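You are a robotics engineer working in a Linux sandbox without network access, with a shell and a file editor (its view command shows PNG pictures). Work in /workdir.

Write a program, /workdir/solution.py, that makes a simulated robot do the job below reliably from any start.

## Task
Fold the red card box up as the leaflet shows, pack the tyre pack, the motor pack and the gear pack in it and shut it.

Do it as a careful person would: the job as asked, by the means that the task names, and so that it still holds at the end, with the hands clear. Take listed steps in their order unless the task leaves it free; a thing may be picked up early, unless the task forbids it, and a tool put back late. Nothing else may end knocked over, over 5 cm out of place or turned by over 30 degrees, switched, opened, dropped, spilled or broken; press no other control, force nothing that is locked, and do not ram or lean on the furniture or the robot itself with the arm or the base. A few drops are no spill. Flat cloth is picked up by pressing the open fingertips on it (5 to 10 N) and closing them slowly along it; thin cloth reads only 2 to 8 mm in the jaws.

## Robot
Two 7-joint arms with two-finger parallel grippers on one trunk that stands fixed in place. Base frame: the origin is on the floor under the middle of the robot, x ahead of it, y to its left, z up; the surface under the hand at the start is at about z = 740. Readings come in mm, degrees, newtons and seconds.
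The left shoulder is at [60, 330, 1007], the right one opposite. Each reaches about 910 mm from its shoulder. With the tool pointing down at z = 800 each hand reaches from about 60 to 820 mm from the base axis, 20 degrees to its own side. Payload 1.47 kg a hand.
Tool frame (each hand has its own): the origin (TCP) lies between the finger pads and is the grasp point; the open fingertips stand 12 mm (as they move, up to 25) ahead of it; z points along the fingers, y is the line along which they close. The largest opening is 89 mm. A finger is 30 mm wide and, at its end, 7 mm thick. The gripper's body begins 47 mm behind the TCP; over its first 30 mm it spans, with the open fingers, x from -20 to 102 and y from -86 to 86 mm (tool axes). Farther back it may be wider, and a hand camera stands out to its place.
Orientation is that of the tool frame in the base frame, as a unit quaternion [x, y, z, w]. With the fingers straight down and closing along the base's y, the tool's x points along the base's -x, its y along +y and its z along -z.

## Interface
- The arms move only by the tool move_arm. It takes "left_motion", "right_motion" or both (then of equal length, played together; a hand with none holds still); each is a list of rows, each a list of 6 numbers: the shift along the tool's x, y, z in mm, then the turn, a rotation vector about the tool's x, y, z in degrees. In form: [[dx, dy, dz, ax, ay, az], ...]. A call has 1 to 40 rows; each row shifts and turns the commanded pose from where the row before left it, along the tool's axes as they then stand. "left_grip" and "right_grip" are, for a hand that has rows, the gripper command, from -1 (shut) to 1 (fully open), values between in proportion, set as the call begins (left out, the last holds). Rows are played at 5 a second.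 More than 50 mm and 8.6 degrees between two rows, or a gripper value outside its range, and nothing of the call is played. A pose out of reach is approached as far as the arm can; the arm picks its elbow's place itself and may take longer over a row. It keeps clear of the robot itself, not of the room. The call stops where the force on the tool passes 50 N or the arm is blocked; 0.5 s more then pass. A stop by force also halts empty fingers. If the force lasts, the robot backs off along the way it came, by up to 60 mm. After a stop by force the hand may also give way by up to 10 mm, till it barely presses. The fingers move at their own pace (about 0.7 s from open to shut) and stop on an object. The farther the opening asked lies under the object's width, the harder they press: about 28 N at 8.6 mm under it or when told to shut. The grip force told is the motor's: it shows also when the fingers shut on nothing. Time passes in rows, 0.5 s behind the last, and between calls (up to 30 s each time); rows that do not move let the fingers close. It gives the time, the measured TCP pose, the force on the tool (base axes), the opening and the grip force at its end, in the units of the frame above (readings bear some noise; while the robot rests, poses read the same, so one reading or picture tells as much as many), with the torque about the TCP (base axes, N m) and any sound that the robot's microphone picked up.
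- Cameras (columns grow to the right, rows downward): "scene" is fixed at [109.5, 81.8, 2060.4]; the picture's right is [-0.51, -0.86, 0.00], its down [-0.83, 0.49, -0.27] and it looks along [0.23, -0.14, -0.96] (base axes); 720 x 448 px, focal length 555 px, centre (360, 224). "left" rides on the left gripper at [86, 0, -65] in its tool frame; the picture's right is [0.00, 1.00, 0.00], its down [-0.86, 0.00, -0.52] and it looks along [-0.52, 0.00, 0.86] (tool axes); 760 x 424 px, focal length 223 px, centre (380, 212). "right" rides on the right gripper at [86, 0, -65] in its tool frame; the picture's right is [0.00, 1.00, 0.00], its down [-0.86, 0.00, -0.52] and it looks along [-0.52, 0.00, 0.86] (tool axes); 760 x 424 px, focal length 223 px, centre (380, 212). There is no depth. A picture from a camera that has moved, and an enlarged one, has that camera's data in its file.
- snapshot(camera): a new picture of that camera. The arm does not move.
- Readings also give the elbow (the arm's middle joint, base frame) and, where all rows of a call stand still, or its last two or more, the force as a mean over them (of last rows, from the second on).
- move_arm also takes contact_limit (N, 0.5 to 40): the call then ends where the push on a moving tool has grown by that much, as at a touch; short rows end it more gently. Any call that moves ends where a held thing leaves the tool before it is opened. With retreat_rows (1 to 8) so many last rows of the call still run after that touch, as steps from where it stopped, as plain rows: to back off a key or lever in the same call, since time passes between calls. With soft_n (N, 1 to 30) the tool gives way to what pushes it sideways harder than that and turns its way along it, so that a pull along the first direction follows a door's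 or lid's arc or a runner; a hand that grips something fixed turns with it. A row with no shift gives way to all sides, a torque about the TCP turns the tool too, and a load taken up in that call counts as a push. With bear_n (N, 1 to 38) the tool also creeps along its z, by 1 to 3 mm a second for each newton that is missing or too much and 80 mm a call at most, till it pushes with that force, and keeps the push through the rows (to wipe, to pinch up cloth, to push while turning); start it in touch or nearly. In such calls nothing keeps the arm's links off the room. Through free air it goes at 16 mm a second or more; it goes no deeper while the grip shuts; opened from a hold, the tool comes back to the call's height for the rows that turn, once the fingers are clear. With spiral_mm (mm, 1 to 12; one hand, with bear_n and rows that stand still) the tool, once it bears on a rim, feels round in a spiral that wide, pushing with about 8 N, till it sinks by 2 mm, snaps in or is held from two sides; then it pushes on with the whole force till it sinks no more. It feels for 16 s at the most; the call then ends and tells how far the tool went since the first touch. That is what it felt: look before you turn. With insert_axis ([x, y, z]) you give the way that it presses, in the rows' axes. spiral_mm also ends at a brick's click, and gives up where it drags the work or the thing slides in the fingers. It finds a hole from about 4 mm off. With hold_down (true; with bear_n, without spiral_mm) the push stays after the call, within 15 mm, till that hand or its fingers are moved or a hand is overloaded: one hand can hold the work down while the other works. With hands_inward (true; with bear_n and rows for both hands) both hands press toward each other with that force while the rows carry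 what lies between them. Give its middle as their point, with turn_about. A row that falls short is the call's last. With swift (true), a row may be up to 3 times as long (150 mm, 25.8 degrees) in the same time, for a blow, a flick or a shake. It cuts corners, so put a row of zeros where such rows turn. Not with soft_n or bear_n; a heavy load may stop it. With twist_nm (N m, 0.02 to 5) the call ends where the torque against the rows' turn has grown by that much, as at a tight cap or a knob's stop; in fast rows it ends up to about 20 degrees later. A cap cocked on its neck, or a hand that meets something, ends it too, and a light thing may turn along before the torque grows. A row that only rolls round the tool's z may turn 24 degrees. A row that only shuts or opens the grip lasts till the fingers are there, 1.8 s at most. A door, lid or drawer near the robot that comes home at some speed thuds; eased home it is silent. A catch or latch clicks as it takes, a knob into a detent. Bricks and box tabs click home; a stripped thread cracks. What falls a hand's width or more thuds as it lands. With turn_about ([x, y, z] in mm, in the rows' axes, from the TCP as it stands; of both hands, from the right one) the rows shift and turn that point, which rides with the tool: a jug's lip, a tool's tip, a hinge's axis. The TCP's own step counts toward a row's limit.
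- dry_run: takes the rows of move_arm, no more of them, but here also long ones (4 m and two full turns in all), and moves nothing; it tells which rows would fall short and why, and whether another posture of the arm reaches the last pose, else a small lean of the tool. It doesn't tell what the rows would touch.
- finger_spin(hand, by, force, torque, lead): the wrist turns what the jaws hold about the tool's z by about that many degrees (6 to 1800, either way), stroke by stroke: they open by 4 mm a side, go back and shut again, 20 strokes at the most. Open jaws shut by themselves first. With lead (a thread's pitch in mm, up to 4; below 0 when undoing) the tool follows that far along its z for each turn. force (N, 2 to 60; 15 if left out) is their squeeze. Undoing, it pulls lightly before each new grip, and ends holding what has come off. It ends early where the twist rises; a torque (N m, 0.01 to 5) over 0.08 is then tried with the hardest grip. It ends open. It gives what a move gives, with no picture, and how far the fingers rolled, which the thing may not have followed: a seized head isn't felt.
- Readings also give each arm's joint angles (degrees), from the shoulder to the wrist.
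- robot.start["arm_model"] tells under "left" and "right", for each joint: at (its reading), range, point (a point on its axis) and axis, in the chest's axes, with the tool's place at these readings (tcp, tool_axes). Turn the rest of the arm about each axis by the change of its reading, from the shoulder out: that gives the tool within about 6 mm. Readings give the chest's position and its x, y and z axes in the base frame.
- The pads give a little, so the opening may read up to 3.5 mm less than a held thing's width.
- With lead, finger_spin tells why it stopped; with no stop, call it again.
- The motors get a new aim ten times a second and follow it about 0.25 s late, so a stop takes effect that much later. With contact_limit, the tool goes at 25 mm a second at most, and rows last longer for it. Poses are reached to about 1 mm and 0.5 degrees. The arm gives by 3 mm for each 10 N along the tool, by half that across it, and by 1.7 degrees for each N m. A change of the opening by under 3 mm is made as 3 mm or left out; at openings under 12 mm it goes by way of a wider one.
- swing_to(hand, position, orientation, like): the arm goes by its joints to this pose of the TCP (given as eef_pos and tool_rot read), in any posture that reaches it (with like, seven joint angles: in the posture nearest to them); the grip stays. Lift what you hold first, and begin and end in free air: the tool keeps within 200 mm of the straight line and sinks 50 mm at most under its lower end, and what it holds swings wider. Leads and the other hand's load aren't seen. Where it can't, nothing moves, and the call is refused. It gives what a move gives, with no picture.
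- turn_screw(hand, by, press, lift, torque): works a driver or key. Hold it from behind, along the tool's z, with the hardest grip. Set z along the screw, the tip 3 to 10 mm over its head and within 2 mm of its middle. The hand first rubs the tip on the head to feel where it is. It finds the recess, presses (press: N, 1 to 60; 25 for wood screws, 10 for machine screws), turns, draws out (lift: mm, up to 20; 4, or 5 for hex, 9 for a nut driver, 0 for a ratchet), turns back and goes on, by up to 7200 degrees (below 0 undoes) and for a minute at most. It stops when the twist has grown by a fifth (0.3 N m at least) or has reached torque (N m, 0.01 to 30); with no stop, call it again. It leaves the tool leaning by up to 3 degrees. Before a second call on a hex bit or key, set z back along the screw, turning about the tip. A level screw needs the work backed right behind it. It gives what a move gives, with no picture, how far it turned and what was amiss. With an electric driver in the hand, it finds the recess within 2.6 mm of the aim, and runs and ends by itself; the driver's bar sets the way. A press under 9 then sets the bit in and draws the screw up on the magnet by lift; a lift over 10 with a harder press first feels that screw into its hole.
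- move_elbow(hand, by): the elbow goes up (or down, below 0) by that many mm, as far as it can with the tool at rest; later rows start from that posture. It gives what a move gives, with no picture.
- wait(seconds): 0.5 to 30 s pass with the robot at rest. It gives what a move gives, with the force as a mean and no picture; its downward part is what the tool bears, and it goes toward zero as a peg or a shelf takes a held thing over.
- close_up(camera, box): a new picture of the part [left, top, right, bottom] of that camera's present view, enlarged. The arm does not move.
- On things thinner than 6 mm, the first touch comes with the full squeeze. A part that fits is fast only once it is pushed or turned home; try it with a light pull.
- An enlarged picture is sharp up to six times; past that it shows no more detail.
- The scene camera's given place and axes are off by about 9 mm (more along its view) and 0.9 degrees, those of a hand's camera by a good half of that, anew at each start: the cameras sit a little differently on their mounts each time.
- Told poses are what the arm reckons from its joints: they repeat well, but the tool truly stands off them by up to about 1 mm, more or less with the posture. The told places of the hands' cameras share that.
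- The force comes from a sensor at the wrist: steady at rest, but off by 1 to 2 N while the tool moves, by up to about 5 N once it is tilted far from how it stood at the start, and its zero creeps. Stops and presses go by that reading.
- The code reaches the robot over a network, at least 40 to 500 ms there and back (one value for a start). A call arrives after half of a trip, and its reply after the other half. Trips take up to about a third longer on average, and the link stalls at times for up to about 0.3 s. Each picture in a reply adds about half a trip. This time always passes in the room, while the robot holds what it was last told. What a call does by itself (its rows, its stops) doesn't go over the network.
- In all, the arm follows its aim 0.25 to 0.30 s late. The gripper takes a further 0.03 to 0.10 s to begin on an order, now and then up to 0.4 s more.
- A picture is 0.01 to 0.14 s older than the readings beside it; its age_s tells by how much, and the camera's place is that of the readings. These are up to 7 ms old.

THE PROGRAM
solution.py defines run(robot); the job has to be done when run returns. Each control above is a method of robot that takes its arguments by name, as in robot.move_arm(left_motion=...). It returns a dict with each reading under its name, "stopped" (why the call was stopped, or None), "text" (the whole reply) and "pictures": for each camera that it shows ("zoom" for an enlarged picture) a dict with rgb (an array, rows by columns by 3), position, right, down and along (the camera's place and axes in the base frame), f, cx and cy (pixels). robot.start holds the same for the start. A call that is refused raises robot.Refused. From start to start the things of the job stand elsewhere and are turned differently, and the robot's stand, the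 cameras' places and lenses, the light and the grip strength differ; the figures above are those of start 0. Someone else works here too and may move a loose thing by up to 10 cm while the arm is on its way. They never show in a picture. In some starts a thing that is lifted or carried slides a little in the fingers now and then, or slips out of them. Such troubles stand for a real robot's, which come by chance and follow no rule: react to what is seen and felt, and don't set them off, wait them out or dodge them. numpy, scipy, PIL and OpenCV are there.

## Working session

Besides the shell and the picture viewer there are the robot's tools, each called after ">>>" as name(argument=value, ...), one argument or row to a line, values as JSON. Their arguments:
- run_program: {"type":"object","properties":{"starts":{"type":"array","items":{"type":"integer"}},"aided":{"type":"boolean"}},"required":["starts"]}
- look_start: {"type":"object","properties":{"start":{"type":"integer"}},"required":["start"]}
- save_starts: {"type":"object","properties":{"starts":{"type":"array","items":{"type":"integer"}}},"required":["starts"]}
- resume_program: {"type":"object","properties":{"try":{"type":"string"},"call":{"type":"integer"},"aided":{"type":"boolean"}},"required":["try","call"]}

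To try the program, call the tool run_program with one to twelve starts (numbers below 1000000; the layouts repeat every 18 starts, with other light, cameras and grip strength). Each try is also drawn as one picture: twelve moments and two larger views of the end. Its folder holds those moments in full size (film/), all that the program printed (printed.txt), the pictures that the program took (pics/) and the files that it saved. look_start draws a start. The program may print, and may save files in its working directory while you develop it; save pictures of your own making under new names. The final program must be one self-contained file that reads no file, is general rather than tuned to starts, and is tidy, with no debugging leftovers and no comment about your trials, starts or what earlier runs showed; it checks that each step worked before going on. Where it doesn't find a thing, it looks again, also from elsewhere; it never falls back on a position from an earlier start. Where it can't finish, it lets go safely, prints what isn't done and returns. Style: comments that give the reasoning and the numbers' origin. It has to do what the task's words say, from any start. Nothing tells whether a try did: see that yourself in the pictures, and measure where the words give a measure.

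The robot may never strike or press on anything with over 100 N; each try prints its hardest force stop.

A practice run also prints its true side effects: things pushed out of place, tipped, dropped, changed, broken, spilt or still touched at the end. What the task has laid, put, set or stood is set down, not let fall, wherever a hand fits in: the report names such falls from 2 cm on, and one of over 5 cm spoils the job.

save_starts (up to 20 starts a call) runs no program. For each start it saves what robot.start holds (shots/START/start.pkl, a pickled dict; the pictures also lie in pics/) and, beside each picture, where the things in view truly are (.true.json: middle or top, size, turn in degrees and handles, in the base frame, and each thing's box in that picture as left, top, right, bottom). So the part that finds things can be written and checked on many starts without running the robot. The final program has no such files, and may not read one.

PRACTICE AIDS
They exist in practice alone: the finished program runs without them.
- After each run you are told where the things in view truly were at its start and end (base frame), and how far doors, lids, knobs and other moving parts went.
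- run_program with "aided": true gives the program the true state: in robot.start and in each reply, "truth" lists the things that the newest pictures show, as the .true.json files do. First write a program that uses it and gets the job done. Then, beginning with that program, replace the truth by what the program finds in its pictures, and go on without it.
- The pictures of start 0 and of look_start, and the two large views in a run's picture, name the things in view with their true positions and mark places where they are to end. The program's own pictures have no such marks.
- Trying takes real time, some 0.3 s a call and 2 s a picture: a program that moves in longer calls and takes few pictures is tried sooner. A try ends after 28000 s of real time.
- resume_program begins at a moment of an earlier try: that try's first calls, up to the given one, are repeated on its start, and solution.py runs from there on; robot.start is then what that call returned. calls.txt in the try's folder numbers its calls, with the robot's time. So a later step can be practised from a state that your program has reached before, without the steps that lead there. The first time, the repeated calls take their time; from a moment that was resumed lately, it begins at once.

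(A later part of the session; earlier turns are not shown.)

```bash
cd /workdir; cat src/b_vision.py
```

```text
# -------------------------------------------------------------------- vision

def sample(image, pixels):
    """The image's values at pixel positions (any shape, by 2); 0 outside it."""
    pixels = np.clip(pixels, -1e4, 1e4).astype(np.float32)
    values = cv2.remap(image, pixels.reshape(len(pixels), -1, 2), None, cv2.INTER_LINEAR)
    return values.reshape(pixels.shape[:-1] + image.shape[2:])


def fill(shape, polygons):
    mask = np.zeros(shape, np.uint8)
    for polygon in polygons:
        cv2.fillPoly(mask, [np.round(np.clip(polygon, -4e3, 4e3) * 8).astype(np.int32)], 1, shift=3)
    return mask


class Camera:
    """What is learnt about a hand's camera during the survey."""

    def __init__(self):
        self.error = np.zeros(6)        # shift and turn from its told place and axes
        self.table_hue = np.zeros(2)    # log(R / G) and log(B / G) of the bare table


class View:
    """A picture from a hand's camera."""

    def __init__(self, picture, camera):
        self.camera = camera
        axes = np.column_stack([picture[key] for key in ("right", "down", "along")])
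        self.told = Pose(np.array(picture["position"], float), axes)
        self.focal, self.centre = picture["f"], vec(picture["cx"], picture["cy"]) - 0.5
        self.rgb = cv2.GaussianBlur(np.asarray(picture["rgb"], np.float32), (0, 0), 0.7)
        red, green, blue = cv2.split(self.rgb)
        self.shape = red.shape
        self.redness = red - green
        # (R - G) / (R + G) is near 0.5 on the card, also in shade, and under 0.2 on wood.
        self.card = (self.redness > 0.26 * (red + green) + 6).astype(np.float32)
        # The black fingers tell nothing of what lies behind them.
        self.dark = ((self.rgb.max(2) < 70) & (self.card == 0)).astype(np.float32)
        self.vote = 2 * self.card - 1 + self.dark
        self.hue = np.log(np.dstack([red + 4, blue + 4]) / (green + 4)[..., None])

    @property
    def eye(self):
        return self.told.position + self.told.axes @ self.camera.error[:3]

    def project(self, points):
        local = (points - self.eye) @ (self.told.axes @ turn(self.camera.error[3:]))
        return self.centre + self.focal * local[..., :2] / np.maximum(local[..., 2:], 1)

    def on_table(self, pixel, height):
        """The point at this height over the table that a pixel shows."""
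        axes = self.told.axes @ turn(self.camera.error[3:])
        ray = axes @ np.r_[(pixel - self.centre) / self.focal, 1]
        return self.eye + ray * (TABLE + height - self.eye[2]) / min(ray[2], -1e-3)

    def tints(self):
        """How much redder and how much bluer than the table each pixel is."""
        return cv2.split((self.hue - self.camera.table_hue).astype(np.float32))

    def table_like(self):
        """1 where the hue is the table's. The floor is redder by 0.12 or more, the
        leaflets are bluer by 0.15."""
        redder, bluer = (cv2.blur(tint, (5, 5)) for tint in self.tints())
        return ((abs(redder) < 0.045) & (abs(bluer) < 0.07)) * (1 - self.dark)

    def silhouette(self, box):
        return fill(self.shape, [self.project(PANELS[name].outline @ rotation.T + shift)
                                 for name, (rotation, shift) in box.faces(self.eye).items()])

    def rim(self, box, part="rim"):
        """Pixels of points all round the panels; one mm along or out of the rim if asked."""
        return self.project(np.vstack([
            (PANELS[name].rim + (0 if part == "rim" else getattr(PANELS[name], part)))
            @ rotation.T + shift for name, (rotation, shift) in box.faces(self.eye).items()]))

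    def broadside(self, box):
        """Which of the rim's points are on a panel that is not seen edge on; such a
        panel shows only its brown cut edge."""
        rays = [(self.eye - PANELS[name].rim @ rotation.T - shift, rotation[:, 2])
                for name, (rotation, shift) in box.placements().items()]
        return np.concatenate([abs(ray @ normal) > 0.15 * norm(ray, axis=1) for ray, normal in rays])

    def match(self, box, reach):
        """Pair the rim's points on the box's silhouette with the nearest edge of red
        within `reach` pixels. Returns their indices, their normals, the edges' pixels,
        and how many such points lay in plain view."""
        pixels = self.rim(box)
        along = self.rim(box, "tangents") - pixels
        normals = along[:, ::-1] * (1, -1) / (norm(along, axis=1)[:, None] + 1e-9)
        normals *= np.sign(np.sum(normals * (self.rim(box, "outward") - pixels), 1))[:, None]
        covered = cv2.morphologyEx(self.silhouette(box), cv2.MORPH_CLOSE, np.ones((5, 5)))
        free = (1 - covered) * (1 - self.dark)
        beyond = pixels[:, None] + normals[:, None] * vec(3, 5)[:, None]
        index = np.flatnonzero((sample(free, beyond).min(1) > 0.6) & self.broadside(box))
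        if not len(index):
            return index, normals[index], pixels[index], 0
        steps = np.arange(-reach - 3, reach + 3.1, 0.5)
        rays = pixels[index, None] + normals[index, None] * steps[:, None]
        redness, card, dark = (sample(image, rays) for image in (self.redness, self.card, self.dark))
        # An edge has red 3 pixels before it, and neither red nor a finger 3 pixels after.
        drop = (redness[:, 4:-8] - redness[:, 8:-4]) * (card[:, :-12] > 0.5)
        drop *= card[:, 12:] + dark[:, 12:] < 0.5
        best = np.argmax(drop / (1 + (steps[6:-6] / reach) ** 2), axis=1)
        rows = np.arange(len(index))
        found = drop[rows, best] > 12
        # Its exact place is the centre of the fall in redness.
        around = best[:, None] + np.arange(1, 12)
        fall = np.maximum(-np.diff(redness[rows[:, None], around], axis=1), 0) ** 2 + 1e-9
        offset = np.sum(fall * (steps[around[:, :-1]] + 0.25), 1) / fall.sum(1)
        edges = pixels[index] + normals[index] * offset[:, None]
        return index[found], normals[index[found]], edges[found], len(index)


PLACE = {"x": 10, "y": 10, "yaw": 5}


def fit_box(views, box, free, cameras=(), reaches=(10, 6, 4, 3)):
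    """Adjust the box's free values, {name: how far off it may be}, and any cameras'
    errors, till its silhouette lies on the edges of red. Returns the box and the
    share of its visible outline that fits within 1.5 pixels."""
    names = list(free)
    prior = np.r_[[box[name] for name in names], np.zeros(6 * len(cameras))]
    spread = np.r_[list(free.values()), [5, 5, 5, 0.5, 0.5, 0.5] * len(cameras)]
    values = np.concatenate([prior[:len(names)]] + [camera.error for camera in cameras])

    def apply(values):
        for camera, error in zip(cameras, values[len(names):].reshape(-1, 6)):
            camera.error = error
        return box.changed(dict(zip(names, values)))

    def misfit(values):
        trial = apply(values)
        return np.concatenate([np.sum((view.rim(trial)[index] - edges) * normals, 1)
                               for view, (index, normals, edges, _) in zip(views, matches)])

    for reach in reaches:
        matches = [view.match(apply(values), reach) for view in views]
        residual = misfit(values)
        slopes = np.column_stack([(misfit(values + 0.05 * unit) - residual) / 0.05
                                  for unit in np.eye(len(values))])
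        step = np.zeros(len(values))
        for scale in np.linspace(reach, reach / 5, 6):    # ever less weight on outliers
            weighted = slopes.T / (1 + ((residual + slopes @ step) / scale) ** 2)
            step = np.linalg.solve(weighted @ slopes + np.diag(spread ** -2.0),
                                   (prior - values) / spread ** 2 - weighted @ residual)
        values = values + step
    fitting = np.sum(np.abs(misfit(values)) < 1.5)
    return apply(values), fitting / max(40, sum(match[3] for match in matches))


# The table as a grid of cells, wide enough for all that the arms can reach.
CELL = 4.0
GRID = np.stack(np.meshgrid(np.arange(100, 900, CELL), np.arange(-600, 600, CELL), TABLE,
                            indexing="ij"), -1)[:, :, 0]


def cells(points):
    """(column, row) in the grid."""
    return ((points - GRID[0, 0]) / CELL)[..., 1::-1]


def search_box(views, box, yaws):
    """The place and turn at which the box's silhouette covers the most red and the
    least else, seen on the table's plane."""
    votes = sum(sample(view.vote, view.project(GRID + CARD * UP)) for view in views)
    votes = np.pad(votes / len(views), 70)
    eye, best = np.mean([view.eye for view in views], 0), (-np.inf, box)
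    for yaw in yaws:
        trial, shadows = box.changed({"yaw": yaw}), []
        for name, (rotation, shift) in trial.placements().items():
            rays = PANELS[name].outline @ rotation.T + shift - eye
            shadow = eye + rays * (TABLE + CARD - eye[2]) / rays[:, 2:]
            shadows.append(cells(shadow) - cells(trial.frame().origin) + 70)
        scores = cv2.matchTemplate(votes, fill((141, 141), shadows).astype(np.float32), cv2.TM_CCORR)
        if scores.max() > best[0]:
            x, y, _ = GRID[np.unravel_index(scores.argmax(), scores.shape)]
            best = scores.max(), trial.changed({"x": x, "y": y})
    return best[1]


def search_angle(views, box, name, angles):
    """The box with that panel at the angle whose silhouette covers the most red."""
    return max((box.changed({name: angle}) for angle in angles),
               key=lambda trial: sum(np.sum(view.vote * view.silhouette(trial)) for view in views))


def grown(mask, distance):
    """A mask of cells, widened by a distance."""
    return cv2.distanceTransform((mask == 0).astype(np.uint8), cv2.DIST_L2, 5) * CELL <= distance


def area(frame, left, right, near, far):
    """The cells of a rectangle in a frame."""
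    corners = [(left, near, 0), (right, near, 0), (right, far, 0), (left, far, 0)]
    return fill(GRID.shape[:2], [cells(frame.point(corners))]) > 0


def footprint(box):
    """The cells under the box."""
    return fill(GRID.shape[:2], [cells(PANELS[name].outline @ rotation.T + shift)
                                 for name, (rotation, shift) in box.placements().items()]) > 0


def map_table(views, box):
    """(top, bare): the cells of the table's top, and those of them that some view
    shows empty or that lie under the blank."""
    blank = grown(footprint(box), 8)
    ring = grown(blank, 25) & ~blank
    for camera in {view.camera for view in views}:
        hues = np.vstack([sample(view.hue, view.project(GRID[ring]))
                          for view in views if view.camera is camera])
        camera.table_hue = np.median(hues[hues.any(1)], 0)
    seen = agreed = 0
    for view in views:
        pixels = view.project(GRID)
        clear = sample(1 - view.dark, pixels) > 0.99
        seen, agreed = seen + clear, agreed + clear * sample(view.table_like(), pixels)
    bare = grown(~grown(agreed <= 0.4 * seen, 8), 8)
    # Patches of the wall have the table's hue too. So the top is taken as the rectangle
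    # round the blank that holds the most bare cells and the fewest others.
    score = np.where(bare | blank, 1, -1)
    row, column = np.argwhere(blank).mean(0).astype(int)
    near, far, right, left = row - 20, row + 20, column - 20, column + 20
    for _ in range(3):
        across = score[near:far].sum(0)
        right = column - np.argmax(np.cumsum(across[column::-1]))
        left = column + np.argmax(np.cumsum(across[column:])) + 1
        along = score[:, right:left].sum(1)
        near = row - np.argmax(np.cumsum(along[row::-1]))
        far = row + np.argmax(np.cumsum(along[row:])) + 1
    top = np.zeros_like(bare)
    top[near:, right:left] = True    # at the far side, the leaflet hides the edge
    return top, top & (bare | grown(blank, 6))


# The packs in the order of the task, with their measured sizes.
PACK_SIZES = {"tyre": (56, 44, 22), "motor": (50, 30, 24), "gear": (48, 28, 20)}


class Pack(namedtuple("Pack", "name x y yaw size aside", defaults=[0])):
    """A pack as it lies. It is gripped across its first size, which lies along the yaw,
    and by `aside` off its middle line."""

    def is_too_tall(self):
        return self.size[2] > WALL - 2 * CARD

    def crosswise(self):
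        length, width, height = self.size
        return self._replace(yaw=self.yaw + 90, size=(width, length, height))

    def like(self, other):
        """The same pack, described with the yaw and the order of sizes nearest to another's."""
        pack = self.crosswise() if other.size[0] < other.size[1] else self
        return pack._replace(yaw=other.yaw + wrap(pack.yaw - other.yaw, 180))

    def distance(self, other):
        return np.hypot(self.x - other.x, self.y - other.y)

    def frame(self):
        return Frame(self.x, self.y, self.yaw)

    def footprint(self, margin=0):
        length, width = vec(*self.size[:2]) / 2 + margin
        return area(self.frame(), -length, length, -width, width)

    def corners(self):
        return self.frame().point(np.array(list(product((-.5, .5), (-.5, .5), (0, 1)))) * self.size)


def pack_colour(view, name):
    """The pixels of a pack's colour. Gloss pales it, so the limits lie near the
    table's hue; they keep out the wooden floor, the card and the black fingers."""
    redder, bluer = view.tints()
    if name == "tyre":
        return bluer < -0.15 - 2 * np.maximum(redder, 0)
    if name == "motor":
        return (redder < -0.09) & (bluer < 0.03 - redder)
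    return (bluer > 0.3) & (redder < -0.08) & (view.rgb[..., 2] > 45)


def pack_blobs(view, name):
    """Convex outlines of all patches of the pack's colour, with their white labels.
    A label is bluer than the table, or, where gloss hides that, brighter than it."""
    redder, bluer = view.tints()
    colour = pack_colour(view, name)
    green, table = view.rgb[..., 1], view.table_like()
    around = cv2.blur(green * table, (121, 121)) / (cv2.blur(table, (121, 121)) + 1e-3)
    neutral = (redder < 0.1) & (view.rgb.max(2) > 55)
    hulls = {}
    for white in (bluer > 0.08, (bluer > 0.08) | (green > 1.18 * around)):
        joined = (colour | white & neutral).astype(np.uint8)
        joined = cv2.morphologyEx(joined, cv2.MORPH_OPEN, np.ones((3, 3)))
        joined = cv2.morphologyEx(joined, cv2.MORPH_CLOSE, np.ones((5, 5))) & (view.card == 0)
        count, labels, stats, _ = cv2.connectedComponentsWithStats(joined)
        coloured = np.bincount(labels[colour], minlength=count)
        for label in np.flatnonzero(coloured > 15 + 0.06 * stats[:, 4]):
            left, top, width, height, _ = stats[label]
            if min(left, top) > 0 and left + width < view.shape[1] and top + height < view.shape[0]:
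                pixels = cv2.findNonZero((labels == label).astype(np.uint8))
                hulls[left, top, width, height] = cv2.convexHull(pixels)[:, 0]
    return hulls.values()


def see_packs(view, name):
    """[(misfit in mm, pack)] for each patch whose outline is about that of this pack,
    lying flat or, as after a fall, on its side."""
    length, width, height = PACK_SIZES[name]
    directions = np.array([heading(angle)[:2] for angle in range(0, 360, 15)]).T
    found = []
    for hull in pack_blobs(view, name):
        middle = view.on_table(hull.mean(0), height / 2)
        scale = (middle - view.eye) @ view.told.axes[:, 2] / view.focal    # mm per pixel
        extent = (hull @ directions).max(0)

        def misfit(values):
            outline = view.project(Pack(name, *values[:3], size).corners())
            # The fourth value lets blur widen the patch, by about a pixel.
            return np.r_[(outline @ directions).max(0) + values[3] - extent, values[3]] * scale

        for size, doubt in (((length, width, height), 0), ((length, height, width), 0.5)):
            guesses = [np.r_[middle[:2], yaw, 0] for yaw in range(0, 180, 15)]
            guesses.sort(key=lambda guess: np.abs(misfit(guess)).mean())
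            if np.abs(misfit(guesses[0])).mean() < 9:
                fit = min((least_squares(misfit, guess, loss="soft_l1", max_nfev=15)
                           for guess in guesses[:3]), key=lambda result: result.cost)
                if abs(fit.fun[-1]) < 4:
                    found.append((np.abs(fit.fun).mean() + doubt, Pack(name, *fit.x[:3], size)))
    return found
```

```bash
cd /workdir; cat src/c_arms.py src/d_moves.py
```

```text
# ---------------------------------------------------------------------- arms

class Chain:
    """An arm's kinematics, to choose postures well inside the joints' ranges."""

    def __init__(self, start, hand):
        model = start["arm_model"][hand]
        chest, origin = np.array(start["chest axes"]).T, np.array(start["chest position"])
        self.zero, self.limits = np.array(model["at"]), np.array(model["range"])
        self.points = np.array(model["point"]) @ chest.T + origin
        self.axes = np.array(model["axis"]) @ chest.T
        self.axes /= norm(self.axes, axis=1)[:, None]
        self.tool = Pose(chest @ model["tcp"] + origin, chest @ np.array(model["tool_axes"]).T)

    def forward(self, joints):
        """The tool's pose, and each joint's point and axis."""
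        rotation, shift, points, axes = np.eye(3), np.zeros(3), [], []
        for point, axis, angle in zip(self.points, self.axes, joints - self.zero):
            points.append(rotation @ point + shift)
            axes.append(rotation @ axis)
            rotation = rotation @ turn(axis * angle)
            shift = points[-1] - rotation @ point
        tool = Pose(rotation @ self.tool.position + shift, rotation @ self.tool.axes)
        return tool, np.array(points), np.array(axes)

    def solve(self, pose, swivel):
        """Joint angles for a pose with the third joint fixed, or None."""
        joints, free = vec(35, 25, swivel, 110, 0, 50, 0), [0, 1, 3, 4, 5, 6]
        for _ in range(60):
            tool, points, axes = self.forward(joints)
            twist = np.radians(rotation_vector(pose.axes @ tool.axes.T))
            error = np.r_[pose.position - tool.position, 200 * twist]
            if norm(error) < 0.1:
                return wrap(joints)
            jacobian = np.c_[np.cross(axes, tool.position - points), 200 * axes].T[:, free]
            step = np.linalg.solve(jacobian.T @ jacobian + 25 * np.eye(6), jacobian.T @ error)
            step = np.degrees(step)
            joints[free] += step * min(1, 15 / np.abs(step[:5]).max())
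        return None

    def posture(self, pose):
        """(margin, joints): the posture with the most room to any joint's limit.
        Room beyond 25 degrees is not worth turning the elbow out for."""
        best = (-np.inf, None)
        for swivel in (0, 20, -20, 40, -40):
            joints = self.solve(pose, swivel)
            if joints is not None:
                room = np.minimum(joints - self.limits[:, 0], self.limits[:, 1] - joints).min()
                margin = min(room, 25) - 0.05 * abs(swivel)
                if margin > best[0]:
                    best = (margin, joints)
                if room > 23:
                    break
        return best

    def follows(self, poses):
        """How many of the poses the arm can pass through before a joint nears its limit."""
        roll = None
        for count, pose in enumerate(poses):
            margin, joints = self.posture(pose)
            if margin < 12 or roll is not None and abs(joints[6] - roll) > 90:
                return count
            roll = joints[6]
        return len(poses)


class Arm:
    """One arm, moved to absolute poses. `aim` follows the pose last commanded,
    from which the tool stands off under load."""

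    STIFF_ACROSS = 1.45    # N/mm, measured at the fingertips

    def __init__(self, robot, hand):
        self.robot, self.hand = robot, hand
        self.side = 1 if hand == "right" else -1
        self.chain = Chain(robot.start, hand)
        self.camera = Camera()
        self.clicks = 0
        self.read(robot.start)
        self.aim = self.pose
        self.pressing = False

    def read(self, reply):
        self.reply = reply
        self.clicks += str(reply.get("heard")).count("click")
        axes = Rotation.from_quat(reply[self.hand + "_tool_rot"]).as_matrix()
        self.pose = Pose(vec(*reply[self.hand + "_eef_pos"]), axes)
        self.force = vec(*reply[self.hand + "_ft_force"])
        self.gap = reply[self.hand + "_finger_gap"]
        self.joints = vec(*reply[self.hand + "_joint angles"])

    def snapshot(self):
        return View(self.robot.snapshot(camera=self.hand)["pictures"][self.hand], self.camera)

    def margin(self, *poses):
        return min(self.chain.posture(pose)[0] for pose in poses)

    def swing(self, pose):
        """Go through free air by the joints, into a posture with room to work."""
        joints = self.chain.posture(pose)[1]
        if joints is None:
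            raise Failed(f"the {self.hand} hand cannot reach its place")
        try:
            self.read(self.robot.swing_to(
                hand=self.hand, position=pose.position.tolist(), like=joints.tolist(),
                orientation=Rotation.from_matrix(pose.axes).as_quat().tolist()))
        except self.robot.Refused as refusal:
            raise Failed(f"the {self.hand} arm cannot swing there: {refusal}")
        self.aim = pose
        if self.reply["stopped"] or norm(self.pose.position - pose.position) > 5:
            self.aim = self.pose
            raise Failed(f"the {self.hand} arm was stopped on its way")

    def play(self, poses, gap=None, **options):
        """One call of move_arm through the poses; returns why it stopped, if so."""
        rows = []
        for pose in poses:
            shift = (pose.position - self.aim.position) @ self.aim.axes
            rows.append(np.r_[shift, rotation_vector(self.aim.axes.T @ pose.axes)].tolist())
            self.aim = pose
        options[self.hand + "_motion"] = rows
        if gap is not None:
            options[self.hand + "_grip"] = float(np.clip(2 * gap / OPEN - 1, -1, 1))
        self.read(self.robot.move_arm(**options))
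        if self.reply["stopped"]:
            self.aim = self.pose
        return self.reply["stopped"]

    def split(self, way, step, angle):
        """Poses along straight lines, at most `step` mm and `angle` degrees apart."""
        poses, last = [], self.aim
        for goal in [way] if isinstance(way, Pose) else way:
            shift, twist = goal.position - last.position, rotation_vector(last.axes.T @ goal.axes)
            count = int(max(norm(shift) / step, norm(twist) / angle) + 0.999) or 1
            poses += [Pose(last.position + shift * part, last.axes @ turn(twist * part))
                      for part in np.arange(1, count + 1) / count]
            last = goal
        return poses

    def move(self, way, gap=None, step=40, angle=8.3, still=1, holding=False):
        """Go to a pose or through several; `still` rows at the end let the arm and
        the fingers settle, and make the force reading a mean. With `holding`, the
        move fails if the jaws lose what they hold."""
        poses = self.split(way, step, angle)
        poses += poses[-1:] * still
        while poses:
            batch, poses = poses[:40], poses[40:]
            stopped = self.play(batch, gap)
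            if stopped and "left the tool" in stopped and not holding:
                # Card that springs out from between the pads ends the call: go on.
                nearest = np.argmin([norm(p.position - self.aim.position) for p in batch])
                poses = self.split(batch[min(nearest + 1, len(batch) - 1):], step, angle) + poses
            elif stopped:
                raise Failed(f"the {self.hand} hand was stopped: {stopped}")
        if norm(self.pose.position - self.aim.position) > 30:    # more than 45 N would bend it
            self.aim = self.pose
            raise Failed(f"the {self.hand} hand fell short of its aim")

    def grip(self, gap):
        self.move(self.aim, gap=gap, still=3)

    def wait(self, seconds):
        self.read(self.robot.wait(seconds=seconds))

    def push(self, way, limit, step=5):
        """Move till the force has grown by `limit`; tells whether it did."""
        poses = self.split(way, step, 8)
        return bool(self.play(poses + poses[-1:] * 2, contact_limit=limit))

    def touch(self, depth, force=2):
        """Sink by up to `depth` till the tool meets something; tells whether it did."""
        return self.push(self.aim.moved(-depth * UP), force, 2)

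    def press(self, force):
        """Keep pushing straight down on what lies just below, till this hand moves again.
        A leaning tool gives unevenly, so it is shifted till it no longer drags the box."""
        zero, sideways = self.force, np.zeros(3)
        self.pressing = True
        for _ in range(3):
            self.play([self.aim.moved(sideways / 1.7)] * 6, bear_n=force, hold_down=True,
                      insert_axis=(-UP @ self.aim.axes).tolist())
            sideways = (self.force - zero) * (1, 1, 0)
            if norm(sideways) < 2.5:
                break
        if (self.force - zero)[2] < force / 2:
            raise Failed(f"the {self.hand} hand found nothing to press on")

    def rise(self, height):
        """Take off any push, then go straight up till the TCP is at this height."""
        if self.pressing:    # the robot has moved the aim by itself: take it up afresh
            self.pressing = False
            self.play([self.aim.moved(30 * UP)] * 3)
            self.aim = self.pose
        if self.aim.position[2] < TABLE + height:
            self.move(self.aim.moved((TABLE + height - self.aim.position[2]) * UP))

    def hover(self, pose):
        """Come to stand over a pose, above all that is on the table."""
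        self.rise(CLEAR)
        self.swing(pose.moved(max(0, TABLE + CLEAR - pose.position[2]) * UP))

    def rest(self):
        """Wait at the arm's own side, out of the other hand's way and view."""
        pose = Frame(340, 0, -90, self.side).pose((380, 0, 260), INWARD)
        if norm(self.aim.position - pose.position) > 20:
            self.hover(pose)


# ------------------------------------------------- the hands' moves on the card

class Edge:
    """A flat panel as the hand that folds it meets it: a point on its crease, the
    heading from there to its free edge, and the distance to that edge."""

    GAP = 34    # with a lean of 10 degrees the idle finger is 6 mm up, clear of the card

    def __init__(self, frame, crease, away, length, camera):
        self.frame, self.crease, self.away = frame, vec(*crease, 0), heading(away)
        self.length, self.camera = length, camera
        outer = np.sign(heading(camera - 90) @ self.away)
        self.pad = fingertip(self.GAP, outer)
        self.nail = fingertip() - 5 * outer * Y    # the shut tips' side toward the crease

    def pose(self, out, up, lean=10, at=None):
        point = self.crease + out * self.away + up * UP
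        return self.frame.pose(point, self.camera, lean * self.away, self.pad if at is None else at)

    def start(self):
        return self.pose(self.length + 6, 6)

    def place(self, arm):
        """How far out from the crease and how high the working pad is."""
        point = self.frame.touched(arm.pose, self.pad) - self.crease
        return point @ self.away, point[2]


def lift_edge(arm, edge):
    """Stand a flat panel up. No finger fits under it, so the outer finger's rubber
    pad is pushed against its cut edge and carries it round by friction. That leaves
    it some 25 degrees up; a second pass gets the tip well under it and pushes on."""
    length, away = edge.length, edge.frame.axes @ edge.away
    arm.move(edge.start(), gap=edge.GAP)
    zero = arm.force
    if not arm.touch(12):
        raise Failed("no table was felt beside the panel")
    level, raised = edge.place(arm)[1] - 0.5, False
    for push in (11, 11, 13, 13, 15, 15):    # the crease resists with about 5 N
        out, up = length - push / 1.6, level - 0.7
        arm.move(edge.pose(length + 6, level), step=5)
        for _ in range(4):
            arm.move(edge.pose(out, up), step=5, still=2)
            force = arm.force - zero
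            under = edge.place(arm)[0] < length - 7    # the tip has slid beneath the panel
            if force @ away > push - 1.5 or under:
                break
            out -= min(6, (push - force @ away) / arm.STIFF_ACROSS)
            up += np.clip((force[2] - 2.5) / 5, -1, 0.5)    # keep the tip down on the table
        radius = edge.place(arm)[0]
        arm.move([edge.pose(radius * cos(a) + (out - radius) * min(1, (75 - a) / 35),
                            up + 0.95 * radius * sin(a)) for a in range(7, 50, 7)], step=8, still=2)
        carried = (arm.force - zero) @ away > 1.5    # the raised panel pushes back
        if carried and (raised or under):
            arm.push([edge.pose(0, 0.68 * length), edge.pose(-0.2 * length, 0.68 * length)], 14)
            arm.move([edge.pose(length / 2, length + 12), edge.pose(length + 27, length + 12)], step=12)
            return
        raised = carried
        arm.move([edge.pose(length + 8, 0.7 * length), edge.start()], step=12, still=0)
    raise Failed("the panel's edge slid off the pad")


def overbend(arm, edge, angle, lean):
    """Push a half-raised panel over to an angle with the shut tips, and hold it."""
    def behind(a, radius):
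        return edge.pose(radius * cos(a) + CARD / 2 * sin(a),
                         CARD / 2 + radius * sin(a) - CARD / 2 * cos(a), lean, edge.nail)

    length = edge.length
    arm.move(edge.pose(length + 27, length + 12), gap=0, still=2)
    arm.move([behind(25, length + 9), behind(33, length - 2), behind(45, length - 5)]
             + [behind(a, length - 7) for a in (*range(60, angle - 9, 10), angle - 5, angle)], step=10)
    arm.wait(SET_TIME)
    arm.move([behind(a, length - 5) for a in range(angle - 20, 69, -20)]
             + [edge.pose(30, 90, lean, edge.nail)], still=0)


def ear_grip(frame, end, side_angle, angle):
    """The pose that holds the front (end = -1) or back ear at a fold angle, 33 mm
    from its crease and 24 mm up."""
    slant = 90 - side_angle
    point = turn((0, slant, 0)) @ vec(-33 * sin(angle), end * (EAR_Y + 33 * cos(angle)), 24)
    camera = FRONT - angle if end < 0 else BACK + angle
    return frame.pose(point + (HALF_X, 0, CARD / 2), camera, (slant, 0))


def pinch_card(arm, pose, gap):
    """Come down over a single thickness of card and shut the jaws on it."""
    arm.move(pose.drawn_back(45), gap=gap, still=2)
    if arm.push(pose, 6):
        raise Failed("a finger came down on the card's edge")
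    arm.grip(0)
    if not 1.5 < arm.gap < 5:
        raise Failed(f"the jaws read {arm.gap} mm where the card should be")


def let_go_card(arm):
    arm.grip(25)
    arm.move(arm.aim.drawn_back(60), still=0)


def wall_grip(box, side, lean, camera=FRONT, lift=0):
    """The pose that holds a side wall by its middle. The box may be tipped onto its
    back crease ("floor" above 0) or its front crease, and the hand tips with it."""
    tilt, slant = box["floor"], 90 - box[SIDE_NAME[side] + " side"]
    pivot = vec(0, np.sign(tilt) * HALF_Y, CARD / 2)
    point = vec(HALF_X + 17 * sin(slant), 8, CARD / 2 + 17)
    point = pivot + turn((-tilt, 0, 0)) @ (point - pivot) + lift * UP
    return box.frame(side).pose(point, camera, (0, lean + tilt))


def front_pose(frame, y, z, gap, finger, lean):
    """A pad (-1 the front one, 1 the rear one) at (y, z) on the box's middle line."""
    return frame.pose((0, y, z), INWARD, (0, -lean), fingertip(gap, finger))


def raise_front(arm, frame):
    """Slide the front finger under the slightly raised front panels and stand them up."""
    def under(a):
        return front_pose(frame, -HALF_Y - 72 * cos(a) - 2 * sin(a),
                          CARD / 2 + 72 * sin(a) - 2 * cos(a), 70, -1, 35)

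    arm.move([front_pose(frame, y, z, 70, -1, 35) for y, z in ((-165, 90), (-160, 6), (-136, 6))],
             gap=70, still=0)
    arm.move([under(a) for a in range(10, 96, 5)], step=10)
    arm.wait(SET_TIME)
    arm.move([under(a) for a in range(80, 39, -10)] + [front_pose(frame, -150, 60, 70, -1, 35)],
             step=20, still=0)


def roll_front(arm, frame):
    """Roll the inner wall over the ears and press its tabs into the floor's slots.

    The rear fingertip pushes the panels over and down while the front finger comes
    to lie against the outer wall. The jaws then close by steps as the hand rights
    itself, which folds the inner wall flat against the ears.
    """
    arm.clicks = 0
    arm.move([front_pose(frame, y, z, 46, 1, 47) for y, z in ((-150, 75), (-135, 55))], gap=46)
    arm.move([front_pose(frame, y, z, 46, 1, 47) for y, z in
              ((-110, 62), (-90, 70), (-68, 73), (-52, 70), (-40, 62), (-32, 49))], step=6)
    for gap, lean, y, z in ((41, 40, -62, 15), (35, 33, -62, 15), (29, 27, -62, 15),
                            (23, 20, -62, 15), (27, 14, -63, 10), (27, 0, -63, 5)):
        arm.move(front_pose(frame, y, z, gap, -1, lean), gap=gap, step=6, angle=3, still=2)
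    arm.move(front_pose(frame, -63, 5, 9, -1, 0), gap=0, step=6, still=3)
    for lean in (5, 10, 0, -5, 5, 10, 0):    # rocking brings the tabs over their slots
        if arm.clicks >= TABS:
            break
        arm.move(front_pose(frame, -63, 5, 9, -1, lean), angle=3, still=2)
    arm.move(front_pose(frame, -63, 5, 9, -1, 0), angle=3)
    arm.grip(40)
    if arm.clicks < TABS:
        raise Failed("the tabs were not heard to click")
```

```bash
cd /workdir; sed -n 1,370p src/e_job.py
```

```text
# ------------------------------------------------------------------- the job

class Bench:
    """The two arms, and all that is known of the table, the box and the packs."""

    def __init__(self, robot):
        self.right, self.left = Arm(robot, "right"), Arm(robot, "left")
        self.arms = {1: self.right, -1: self.left}
        self.box = None
        self.packs = {}      # those still on the table
        self.packed = []
        self.locked = ()     # panels that can no longer turn

    def overview(self, arm, point, height=320, camera=INWARD, slant=0):
        """A picture from over a point, with the other hand out of the way."""
        arm.rise(CLEAR)
        self.arms[-arm.side].rest()
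        arm.hover(Frame(*point[:2], -90, arm.side).view((0, 0, height), camera, slant))
        if arm.gap < 80:
            arm.grip(OPEN)
        return arm.snapshot()

    def survey(self):
        """Find the blank, the packs and the free table. Each camera sees the blank from
        three headings, which also tells how it sits on its mount."""
        views = []
        for rounds in (((450, 170, 400, 250), (480, 20, 330, INWARD), (490, 60, 280, 70)),
                       ((380, 250, 380, BACK), (540, 150, 380, 130), (350, 0, 330, 220))):
            for arm, (x, y, height, camera) in product(self.arms.values(), rounds):
                views.append(self.overview(arm, (x, -arm.side * y), height, camera))
            box = search_box(views, Box(x=450, y=0), range(0, 360, 4))
            cameras = [arm.camera for arm in self.arms.values()]
            self.box, fitting = fit_box(views, box, PLACE, cameras, (10, 8, 6, 4, 3, 3))
            if fitting > 0.8:
                break
            views = []
        else:
            raise GiveUp("the flat blank was not found")
        self.top, self.bare = map_table(views, self.box)
        for name in PACK_SIZES:
            self.packs[name] = self.pick_out(views, name) or self.search_pack(name)
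            self.bare |= self.packs[name].footprint(25) & self.top

    def pick_out(self, views, name, limit=1.6):
        """The pack on the table's top on which most views agree, or None. A pack in
        plain view fits its outline to about 1 mm."""
        found = [(misfit, pack) for view in views for misfit, pack in see_packs(view, name)
                 if misfit < limit and (pack.footprint() & self.top).any()]

        def support(entry):
            return sum(entry[1].distance(other) < 12 for _, other in found) - entry[0]

        return max(found, key=support)[1] if found else None

    def search_pack(self, name):
        """Look for a pack over each part of the table in turn."""
        for (x, y), arm in product(((400, 200), (520, 220), (330, 260), (450, 60)), self.arms.values()):
            pack = self.pick_out([self.overview(arm, (x, -arm.side * y), 300)], name)
            if pack:
                return pack
        raise GiveUp(f"the {name} pack was not found")

    def look(self, arm, choices=None):
        """Measure the box from above its two sides. `choices` gives, for the panels just worked on,
        the angles that they may now have."""
        choices = choices or {}
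        # Seen askew, the flap's tip hides the same spot of the table at 20 and at 50
        # degrees. So while the lid is worked on, one view is from over the flap.
        spots = ((100, 28), (-110, 190 if self.box["floor"] > 10 else 28))
        for arm, height in ((arm, 300), (self.arms[-arm.side], 320), (arm, 270)):
            views = [self.overview(arm, self.box.frame().point((0, y, 0)) + aside * arm.side * Y,
                                   height, slant=aside / 6) for aside, y in spots]
            arm.rest()
            box = self.box
            for turned in ((), range(-40, 41, 4)):    # first where it was, then all over
                if turned:
                    box = search_box(views, self.box, box["yaw"] + np.array(turned))
                for name, angles in [*choices.items()] * 2:
                    box = search_angle(views, box, name, angles)
                free = {name: 10 if name in choices else 2
                        for name in PANELS if name in box and name not in self.locked}
                box, fitting = fit_box(views, box, {**PLACE, **free})
                if fitting > 0.58:
                    self.box = box
                    self.note_packs(views)
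                    return views
        raise GiveUp("the box is no longer to be seen as it should be")

    def note_packs(self, views):
        """Keep up with packs that someone has moved."""
        for name in self.packs:
            self.packs[name] = self.pick_out(views, name) or self.packs[name]

    def recheck(self, arm):
        """Measure the box's place again from where the hand now hovers."""
        box, fitting = fit_box([arm.snapshot()], self.box, PLACE)
        if fitting < 0.45 or norm(box.middle() - self.box.middle()) > 10:
            raise Failed("the box is not where it was")
        self.box = box

    def let_go(self, first):
        """Take both hands up off the work."""
        for arm in (first, self.arms[-first.side]):
            if 1.5 < arm.gap < 20:
                let_go_card(arm)
            arm.rise(CLEAR)

    def attempt(self, name, arm, act, choices, done, tries=3):
        """Do a step, look at what came of it, and do it again if it fell short."""
        for _ in range(tries):
            try:
                act()
            except Failed as reason:
                print(f"{name}: {reason}")
            self.let_go(arm)
            self.look(arm, choices)
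            if done():
                return
        raise GiveUp(f"{name} did not work")

    # ---- room to work

    def blocked(self):
        """The cells on which something stands; the table's rim never looks quite bare."""
        return ~grown(~self.top, 14) & ~self.bare

    def work_area(self, box, far=285):
        """Where the card and the fingers may come while the box lies there."""
        return area(box.frame(), -170, 170, -230, far)

    def choose_spot(self, nearest, support, far, reachable):
        """A place for the box, square to the robot, with the table under the part of it
        from y = `support` back, and nothing standing near it up to y = `far`."""
        def cost(box):
            loose = area(box.frame(), -130, 130, support, 250) & ~self.top
            return (5 * np.sum(loose | self.work_area(box, far) & self.blocked())
                    + np.hypot(box["x"] - 380, box["y"]))

        spots = [Box(x=x, y=y, yaw=-90) for x, y in product(range(nearest, 520, 6), range(-120, 121, 12))]
        for spot in filter(reachable, sorted(spots, key=cost)):
            return spot
        raise GiveUp("there is no place to work within reach")

    def clear_away(self, zone):
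        """Set the packs that lie in a zone aside, each at the nearest free place."""
        for name in self.packs:
            for _ in range(4):
                if not (self.packs[name].footprint() & zone).any():
                    break
                try:
                    self.set_aside(name, zone)
                except Failed as reason:
                    print(f"setting the {name} pack aside: {reason}")
            else:
                raise GiveUp(f"the {name} pack could not be moved out of the way")

    def obstacles(self, name):
        """The cells of all that stands up from the table, but for one pack."""
        taken = [pack.footprint() for pack in (*self.packs.values(), *self.packed) if pack.name != name]
        if "right side" in self.box or "left side" in self.box:
            taken.append(footprint(self.box) & ~area(self.box.frame(), -80, 80, -49, 53))
        return np.any([self.blocked()] + taken, 0)

    def crowding(self, pack):
        """How many cells are taken where the open fingers have to come down."""
        reach = pack.size[0] / 2 + 24
        fingers = area(pack.frame(), -reach, reach, pack.aside - 16, pack.aside + 16)
        return np.sum(fingers & self.obstacles(pack.name) & ~pack.footprint(2))

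    def with_room(self, pack):
        """The pack, to be held off its middle if that keeps the fingers off a wall."""
        return min((pack._replace(aside=aside) for aside in (0, 5, -5, 10, -10)),
                   key=lambda held: self.crowding(held) + abs(held.aside) / 3)

    def ends_are_blocked(self, pack):
        return self.crowding(self.with_room(pack)) > self.crowding(self.with_room(pack.crosswise())) + 3

    def set_aside(self, name, zone):
        """Lay a pack flat at the nearest place outside a zone where its ends are free."""
        pack, size = self.packs[name], PACK_SIZES[name]
        zone = zone | self.reserved | footprint(self.box) | ~self.top
        goals = []
        for yaw in (0, 90):    # its length along the base's x or y
            taken = 0
            for forbidden, extra in ((zone, (24, 24, 0)), (self.obstacles(name), (70, 20, 0))):
                shape = Pack(name, *GRID[25, 25, :2], yaw, vec(*size) + extra).footprint()[:51, :51]
                taken = taken | cv2.dilate(forbidden.astype(np.uint8), shape.astype(np.uint8))
            goals += [Pack(name, x, y, yaw, size) for x, y, _ in GRID[::2, ::2][taken[::2, ::2] == 0]]
        goals.sort(key=lambda goal: goal.distance(pack) + 0.3 * abs(wrap(goal.yaw - pack.yaw, 180)))
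        held = pack.crosswise() if self.ends_are_blocked(pack) else pack
        for goal in goals:
            choice = self.choose_hand(held, goal.like(held))
            if choice:
                self.carry(*choice, held, goal)
                return
        raise GiveUp(f"there is no free place for the {name} pack")

    # ---- carrying packs

    @staticmethod
    def pack_grip(pack, camera, bottom=0, lean=0):
        """The pose that holds a pack by its ends, the pads 13 mm down on it."""
        return pack.frame().pose((0, pack.aside, bottom + pack.size[2] - 13), camera,
                                 -lean * heading(camera), fingertip(pack.size[0]))

    def choose_hand(self, pack, goal):
        """The arm, and its camera's heading in the pack's frame, that best take the pack
        to its goal: on the arm's own side, the camera clear of what stands near.
        None if neither arm can."""
        options, blocked = [], self.blocked()
        for arm, camera in product(self.arms.values(), (BACK, FRONT)):
            postures = [arm.chain.posture(self.pack_grip(place, camera, height))
                        for place, height in product((pack, goal), (0, CLEAR))]
            margin = min(margin for margin, _ in postures)
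            if margin > 8 and np.ptp([joints[6] for _, joints in postures]) < 170:
                cramped = sum(np.sum(area(place.frame(), -45, 45, 0, 110 * sin(camera)) & blocked)
                              for place in (pack, goal))
                options.append((margin - 0.1 * arm.side * (pack.y + goal.y) - 0.1 * cramped, arm.side, camera))
        if not options:
            return None
        _, side, camera = max(options)
        return self.arms[side], camera

    def take(self, arm, camera, pack):
        """Look at the pack from close by and take it; returns it as seen."""
        name, span = pack.name, pack.size[0]
        self.arms[-arm.side].rest()
        arm.hover(self.pack_grip(pack, camera))
        arm.grip(OPEN)
        views = [arm.snapshot()]
        seen = self.pick_out(views, name)
        if not seen:    # gloss can wash a pack out, but only from within some 15 degrees
            arm.move(arm.aim.moved(-100 * arm.aim.axes[:, 0]))
            views.append(arm.snapshot())
            # One that leans on a wall fits neither of its shapes well.
            seen = self.pick_out(views, name) or self.pick_out(views, name, 3)
        self.packs[name] = seen or self.search_pack(name)
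        if not seen or seen.distance(pack) > 20:
            raise Failed("it is not where it was")
        pack = self.with_room(seen.like(pack))
        arm.move([self.pack_grip(pack, camera, 140), self.pack_grip(pack, camera, 45)], gap=span + 20, still=2)
        touched = arm.touch(45, 4)
        if not touched:
            arm.grip(span - 10)
        if touched or not self.holds(arm, pack):
            arm.grip(span + 20)
            raise Failed("the fingers missed it")
        return pack

    @staticmethod
    def holds(arm, pack):
        return abs(arm.gap - pack.size[0] + 1.5) < 4    # the pads give by up to 3.5 mm

    def carry(self, arm, camera, pack, goal, via=(), floor=0):
        """Carry a pack to its goal, low in case it slips, and set it down by touch."""
        pack = self.take(arm, camera, pack)
        yaw, way = goal.like(pack).yaw, []
        for x, y in [*via, (goal.x, goal.y)]:
            start, pack = pack, pack._replace(x=x, y=y, yaw=yaw)
            height = self.carrying_height(start, pack)
            way += [self.pack_grip(place, camera, height) for place in (start, pack)]
        # One on its side tips over from 27 degrees on, and then sinks by 13 mm.
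        lean = 40 if pack.is_too_tall() and pack.size[0] > pack.size[1] else 0
        way.append(self.pack_grip(pack, camera, floor + 14, lean))
        carried = all(not arm.play(arm.split(pose, 25, 8)) and self.holds(arm, pack) for pose in way)
        if self.holds(arm, pack):
            arm.move(arm.aim)
            arm.touch(arm.aim.position[2] - self.pack_grip(pack, camera, floor - 4, lean).position[2], 3)
        arm.grip(pack.size[0] + 6)
        arm.rise(CLEAR)
        x, y, _ = arm.aim.position + 20 * arm.aim.axes[:, 2]
        self.packs[pack.name] = goal._replace(x=x, y=y)
        if not carried:
            raise Failed("it slipped out of the fingers")

    def carrying_height(self, start, end):
        """Just over what stands on this stretch: walls are 43 mm high, packs and the tray 24."""
        stretch = np.any([start._replace(x=x, y=y, size=(100, 80, 0)).footprint() for x, y in
                          np.linspace((start.x, start.y), (end.x, end.y), 12)], 0) & self.obstacles(start.name)
        return 48 if (stretch & footprint(self.box)).any() else 32 if stretch.any() else 12


class Job(Bench):
    """The leaflet's steps."""

    def pin(self, arm, frame, point, camera, lean, force=25):
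        """Hold the card down on the table with the shut fingertips."""
        pose = frame.pose((*point, CARD + 10), camera, lean)
        arm.hover(pose)
        arm.move(pose, gap=0, still=2)
        arm.press(force)

    # ---- step 2: the sides

    def side_edge(self, side, camera):
        return Edge(self.box.frame(side), (HALF_X, 0), 0, WALL, camera)

    def fold_side(self, side, worker, camera=FRONT, holder_camera=FRONT):
        name = SIDE_NAME[side] + " side"

        def act():
            self.clear_away(area(self.box.frame(side), 0, 170, -70, 70))
            worker.hover(self.side_edge(side, camera).start())
            # In line with the push, so that the blank does not turn.
            self.pin(self.arms[-worker.side], self.box.frame(side), (-30, 0), holder_camera, (-25, 0), 30)
            self.recheck(worker)
            edge = self.side_edge(side, camera)
            if self.box[name] < 42:
                lift_edge(worker, edge)
            overbend(worker, edge, 157, 15)

        # The floor's corners push the ears outward a little as the side goes over.
        choices = {name: range(0, 111, 10), **{f"{SIDE_NAME[side]} {end} ear": range(0, -41, -10)
                                               for end in ("front", "back")}}
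        self.attempt(f"folding the {name}", worker, act, choices, lambda: self.box[name] > 75)

    def fold_first_side(self):
        """A flat blank cannot be gripped, so one side is folded where the blank lies:
        the one that the hands reach best and that has bare table beside it."""
        options = []
        for side, worker, camera, other in product(SIDE_NAME, self.arms.values(), *[(FRONT, BACK)] * 2):
            frame, edge = self.box.frame(side), self.side_edge(side, camera)
            holding = frame.pose((-30, 0, CARD), other, (-25, 0))
            margin = min(worker.margin(edge.start(), edge.pose(-30, CLEAR)),
                         self.arms[-worker.side].margin(holding, holding.moved(CLEAR * UP)))
            lacking = np.sum(area(frame, 60, 150, -25, 25) & ~self.bare)
            own_side = -worker.side * frame.axes[1, 0]    # else the arms would cross
            options.append((margin + 30 * own_side - lacking, side, worker.side, camera, other))
        _, side, hand, camera, other = max(options)
        self.fold_side(side, self.arms[hand], camera, other)
        return side

    def sliding_way(self, goal):
        """The box's states on a way to the goal that bends toward the robot as far as
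        it must to keep the card off whatever stands on the table."""
        start, turned = self.box, wrap(goal["yaw"] - self.box["yaw"])
        count = 4 + int(abs(turned) / 8)
        ways = []
        for bend in range(0, 81, 10):
            states = []
            for part in np.linspace(0, 1, count + 1):
                yaw = start["yaw"] + part * turned
                middle = start.middle() + part * (goal.middle() - start.middle())
                x, y, _ = middle - 48 * heading(yaw + 90) - bend * abs(sin(180 * part)) ** 0.5 * X
                states.append(start.changed({"x": x, "y": y, "yaw": yaw}))
            covered = [footprint(state) for state in states]
            ways.append((np.sum(grown(np.any(covered[1:], 0), 10) & self.blocked()) + bend / 10,
                         bend, states, grown(np.any(covered, 0), 12)))
        return min(ways)[2:]

    def slide_to(self, goal):
        """Slide and turn the box to a place by a raised side wall, in several grips if
        one wrist cannot turn that far."""
        sides = [side for side, word in SIDE_NAME.items() if self.box[word + " side"] > 60]
        lean = -35 if self.box["floor"] > 10 else 0    # the hand leans less than a tipped box
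        for _ in range(6):
            if self.box.is_near(goal, 12, 4):
                return
            self.clear_away(self.sliding_way(goal)[1])
            states, options = self.sliding_way(goal)[0], []
            for arm, side, camera in product(self.arms.values(), sides, (FRONT, BACK)):
                poses = [wall_grip(state, side, lean, camera) for state in states]
                count = arm.chain.follows([poses[0].moved(CLEAR * UP)] + poses) - 1
                options.append((count, -arm.side * poses[-1].position[1], arm.side, side, camera))
            count, _, hand, side, camera = max(options)
            if count < 2:
                break
            arm = self.arms[hand]

            def act():
```

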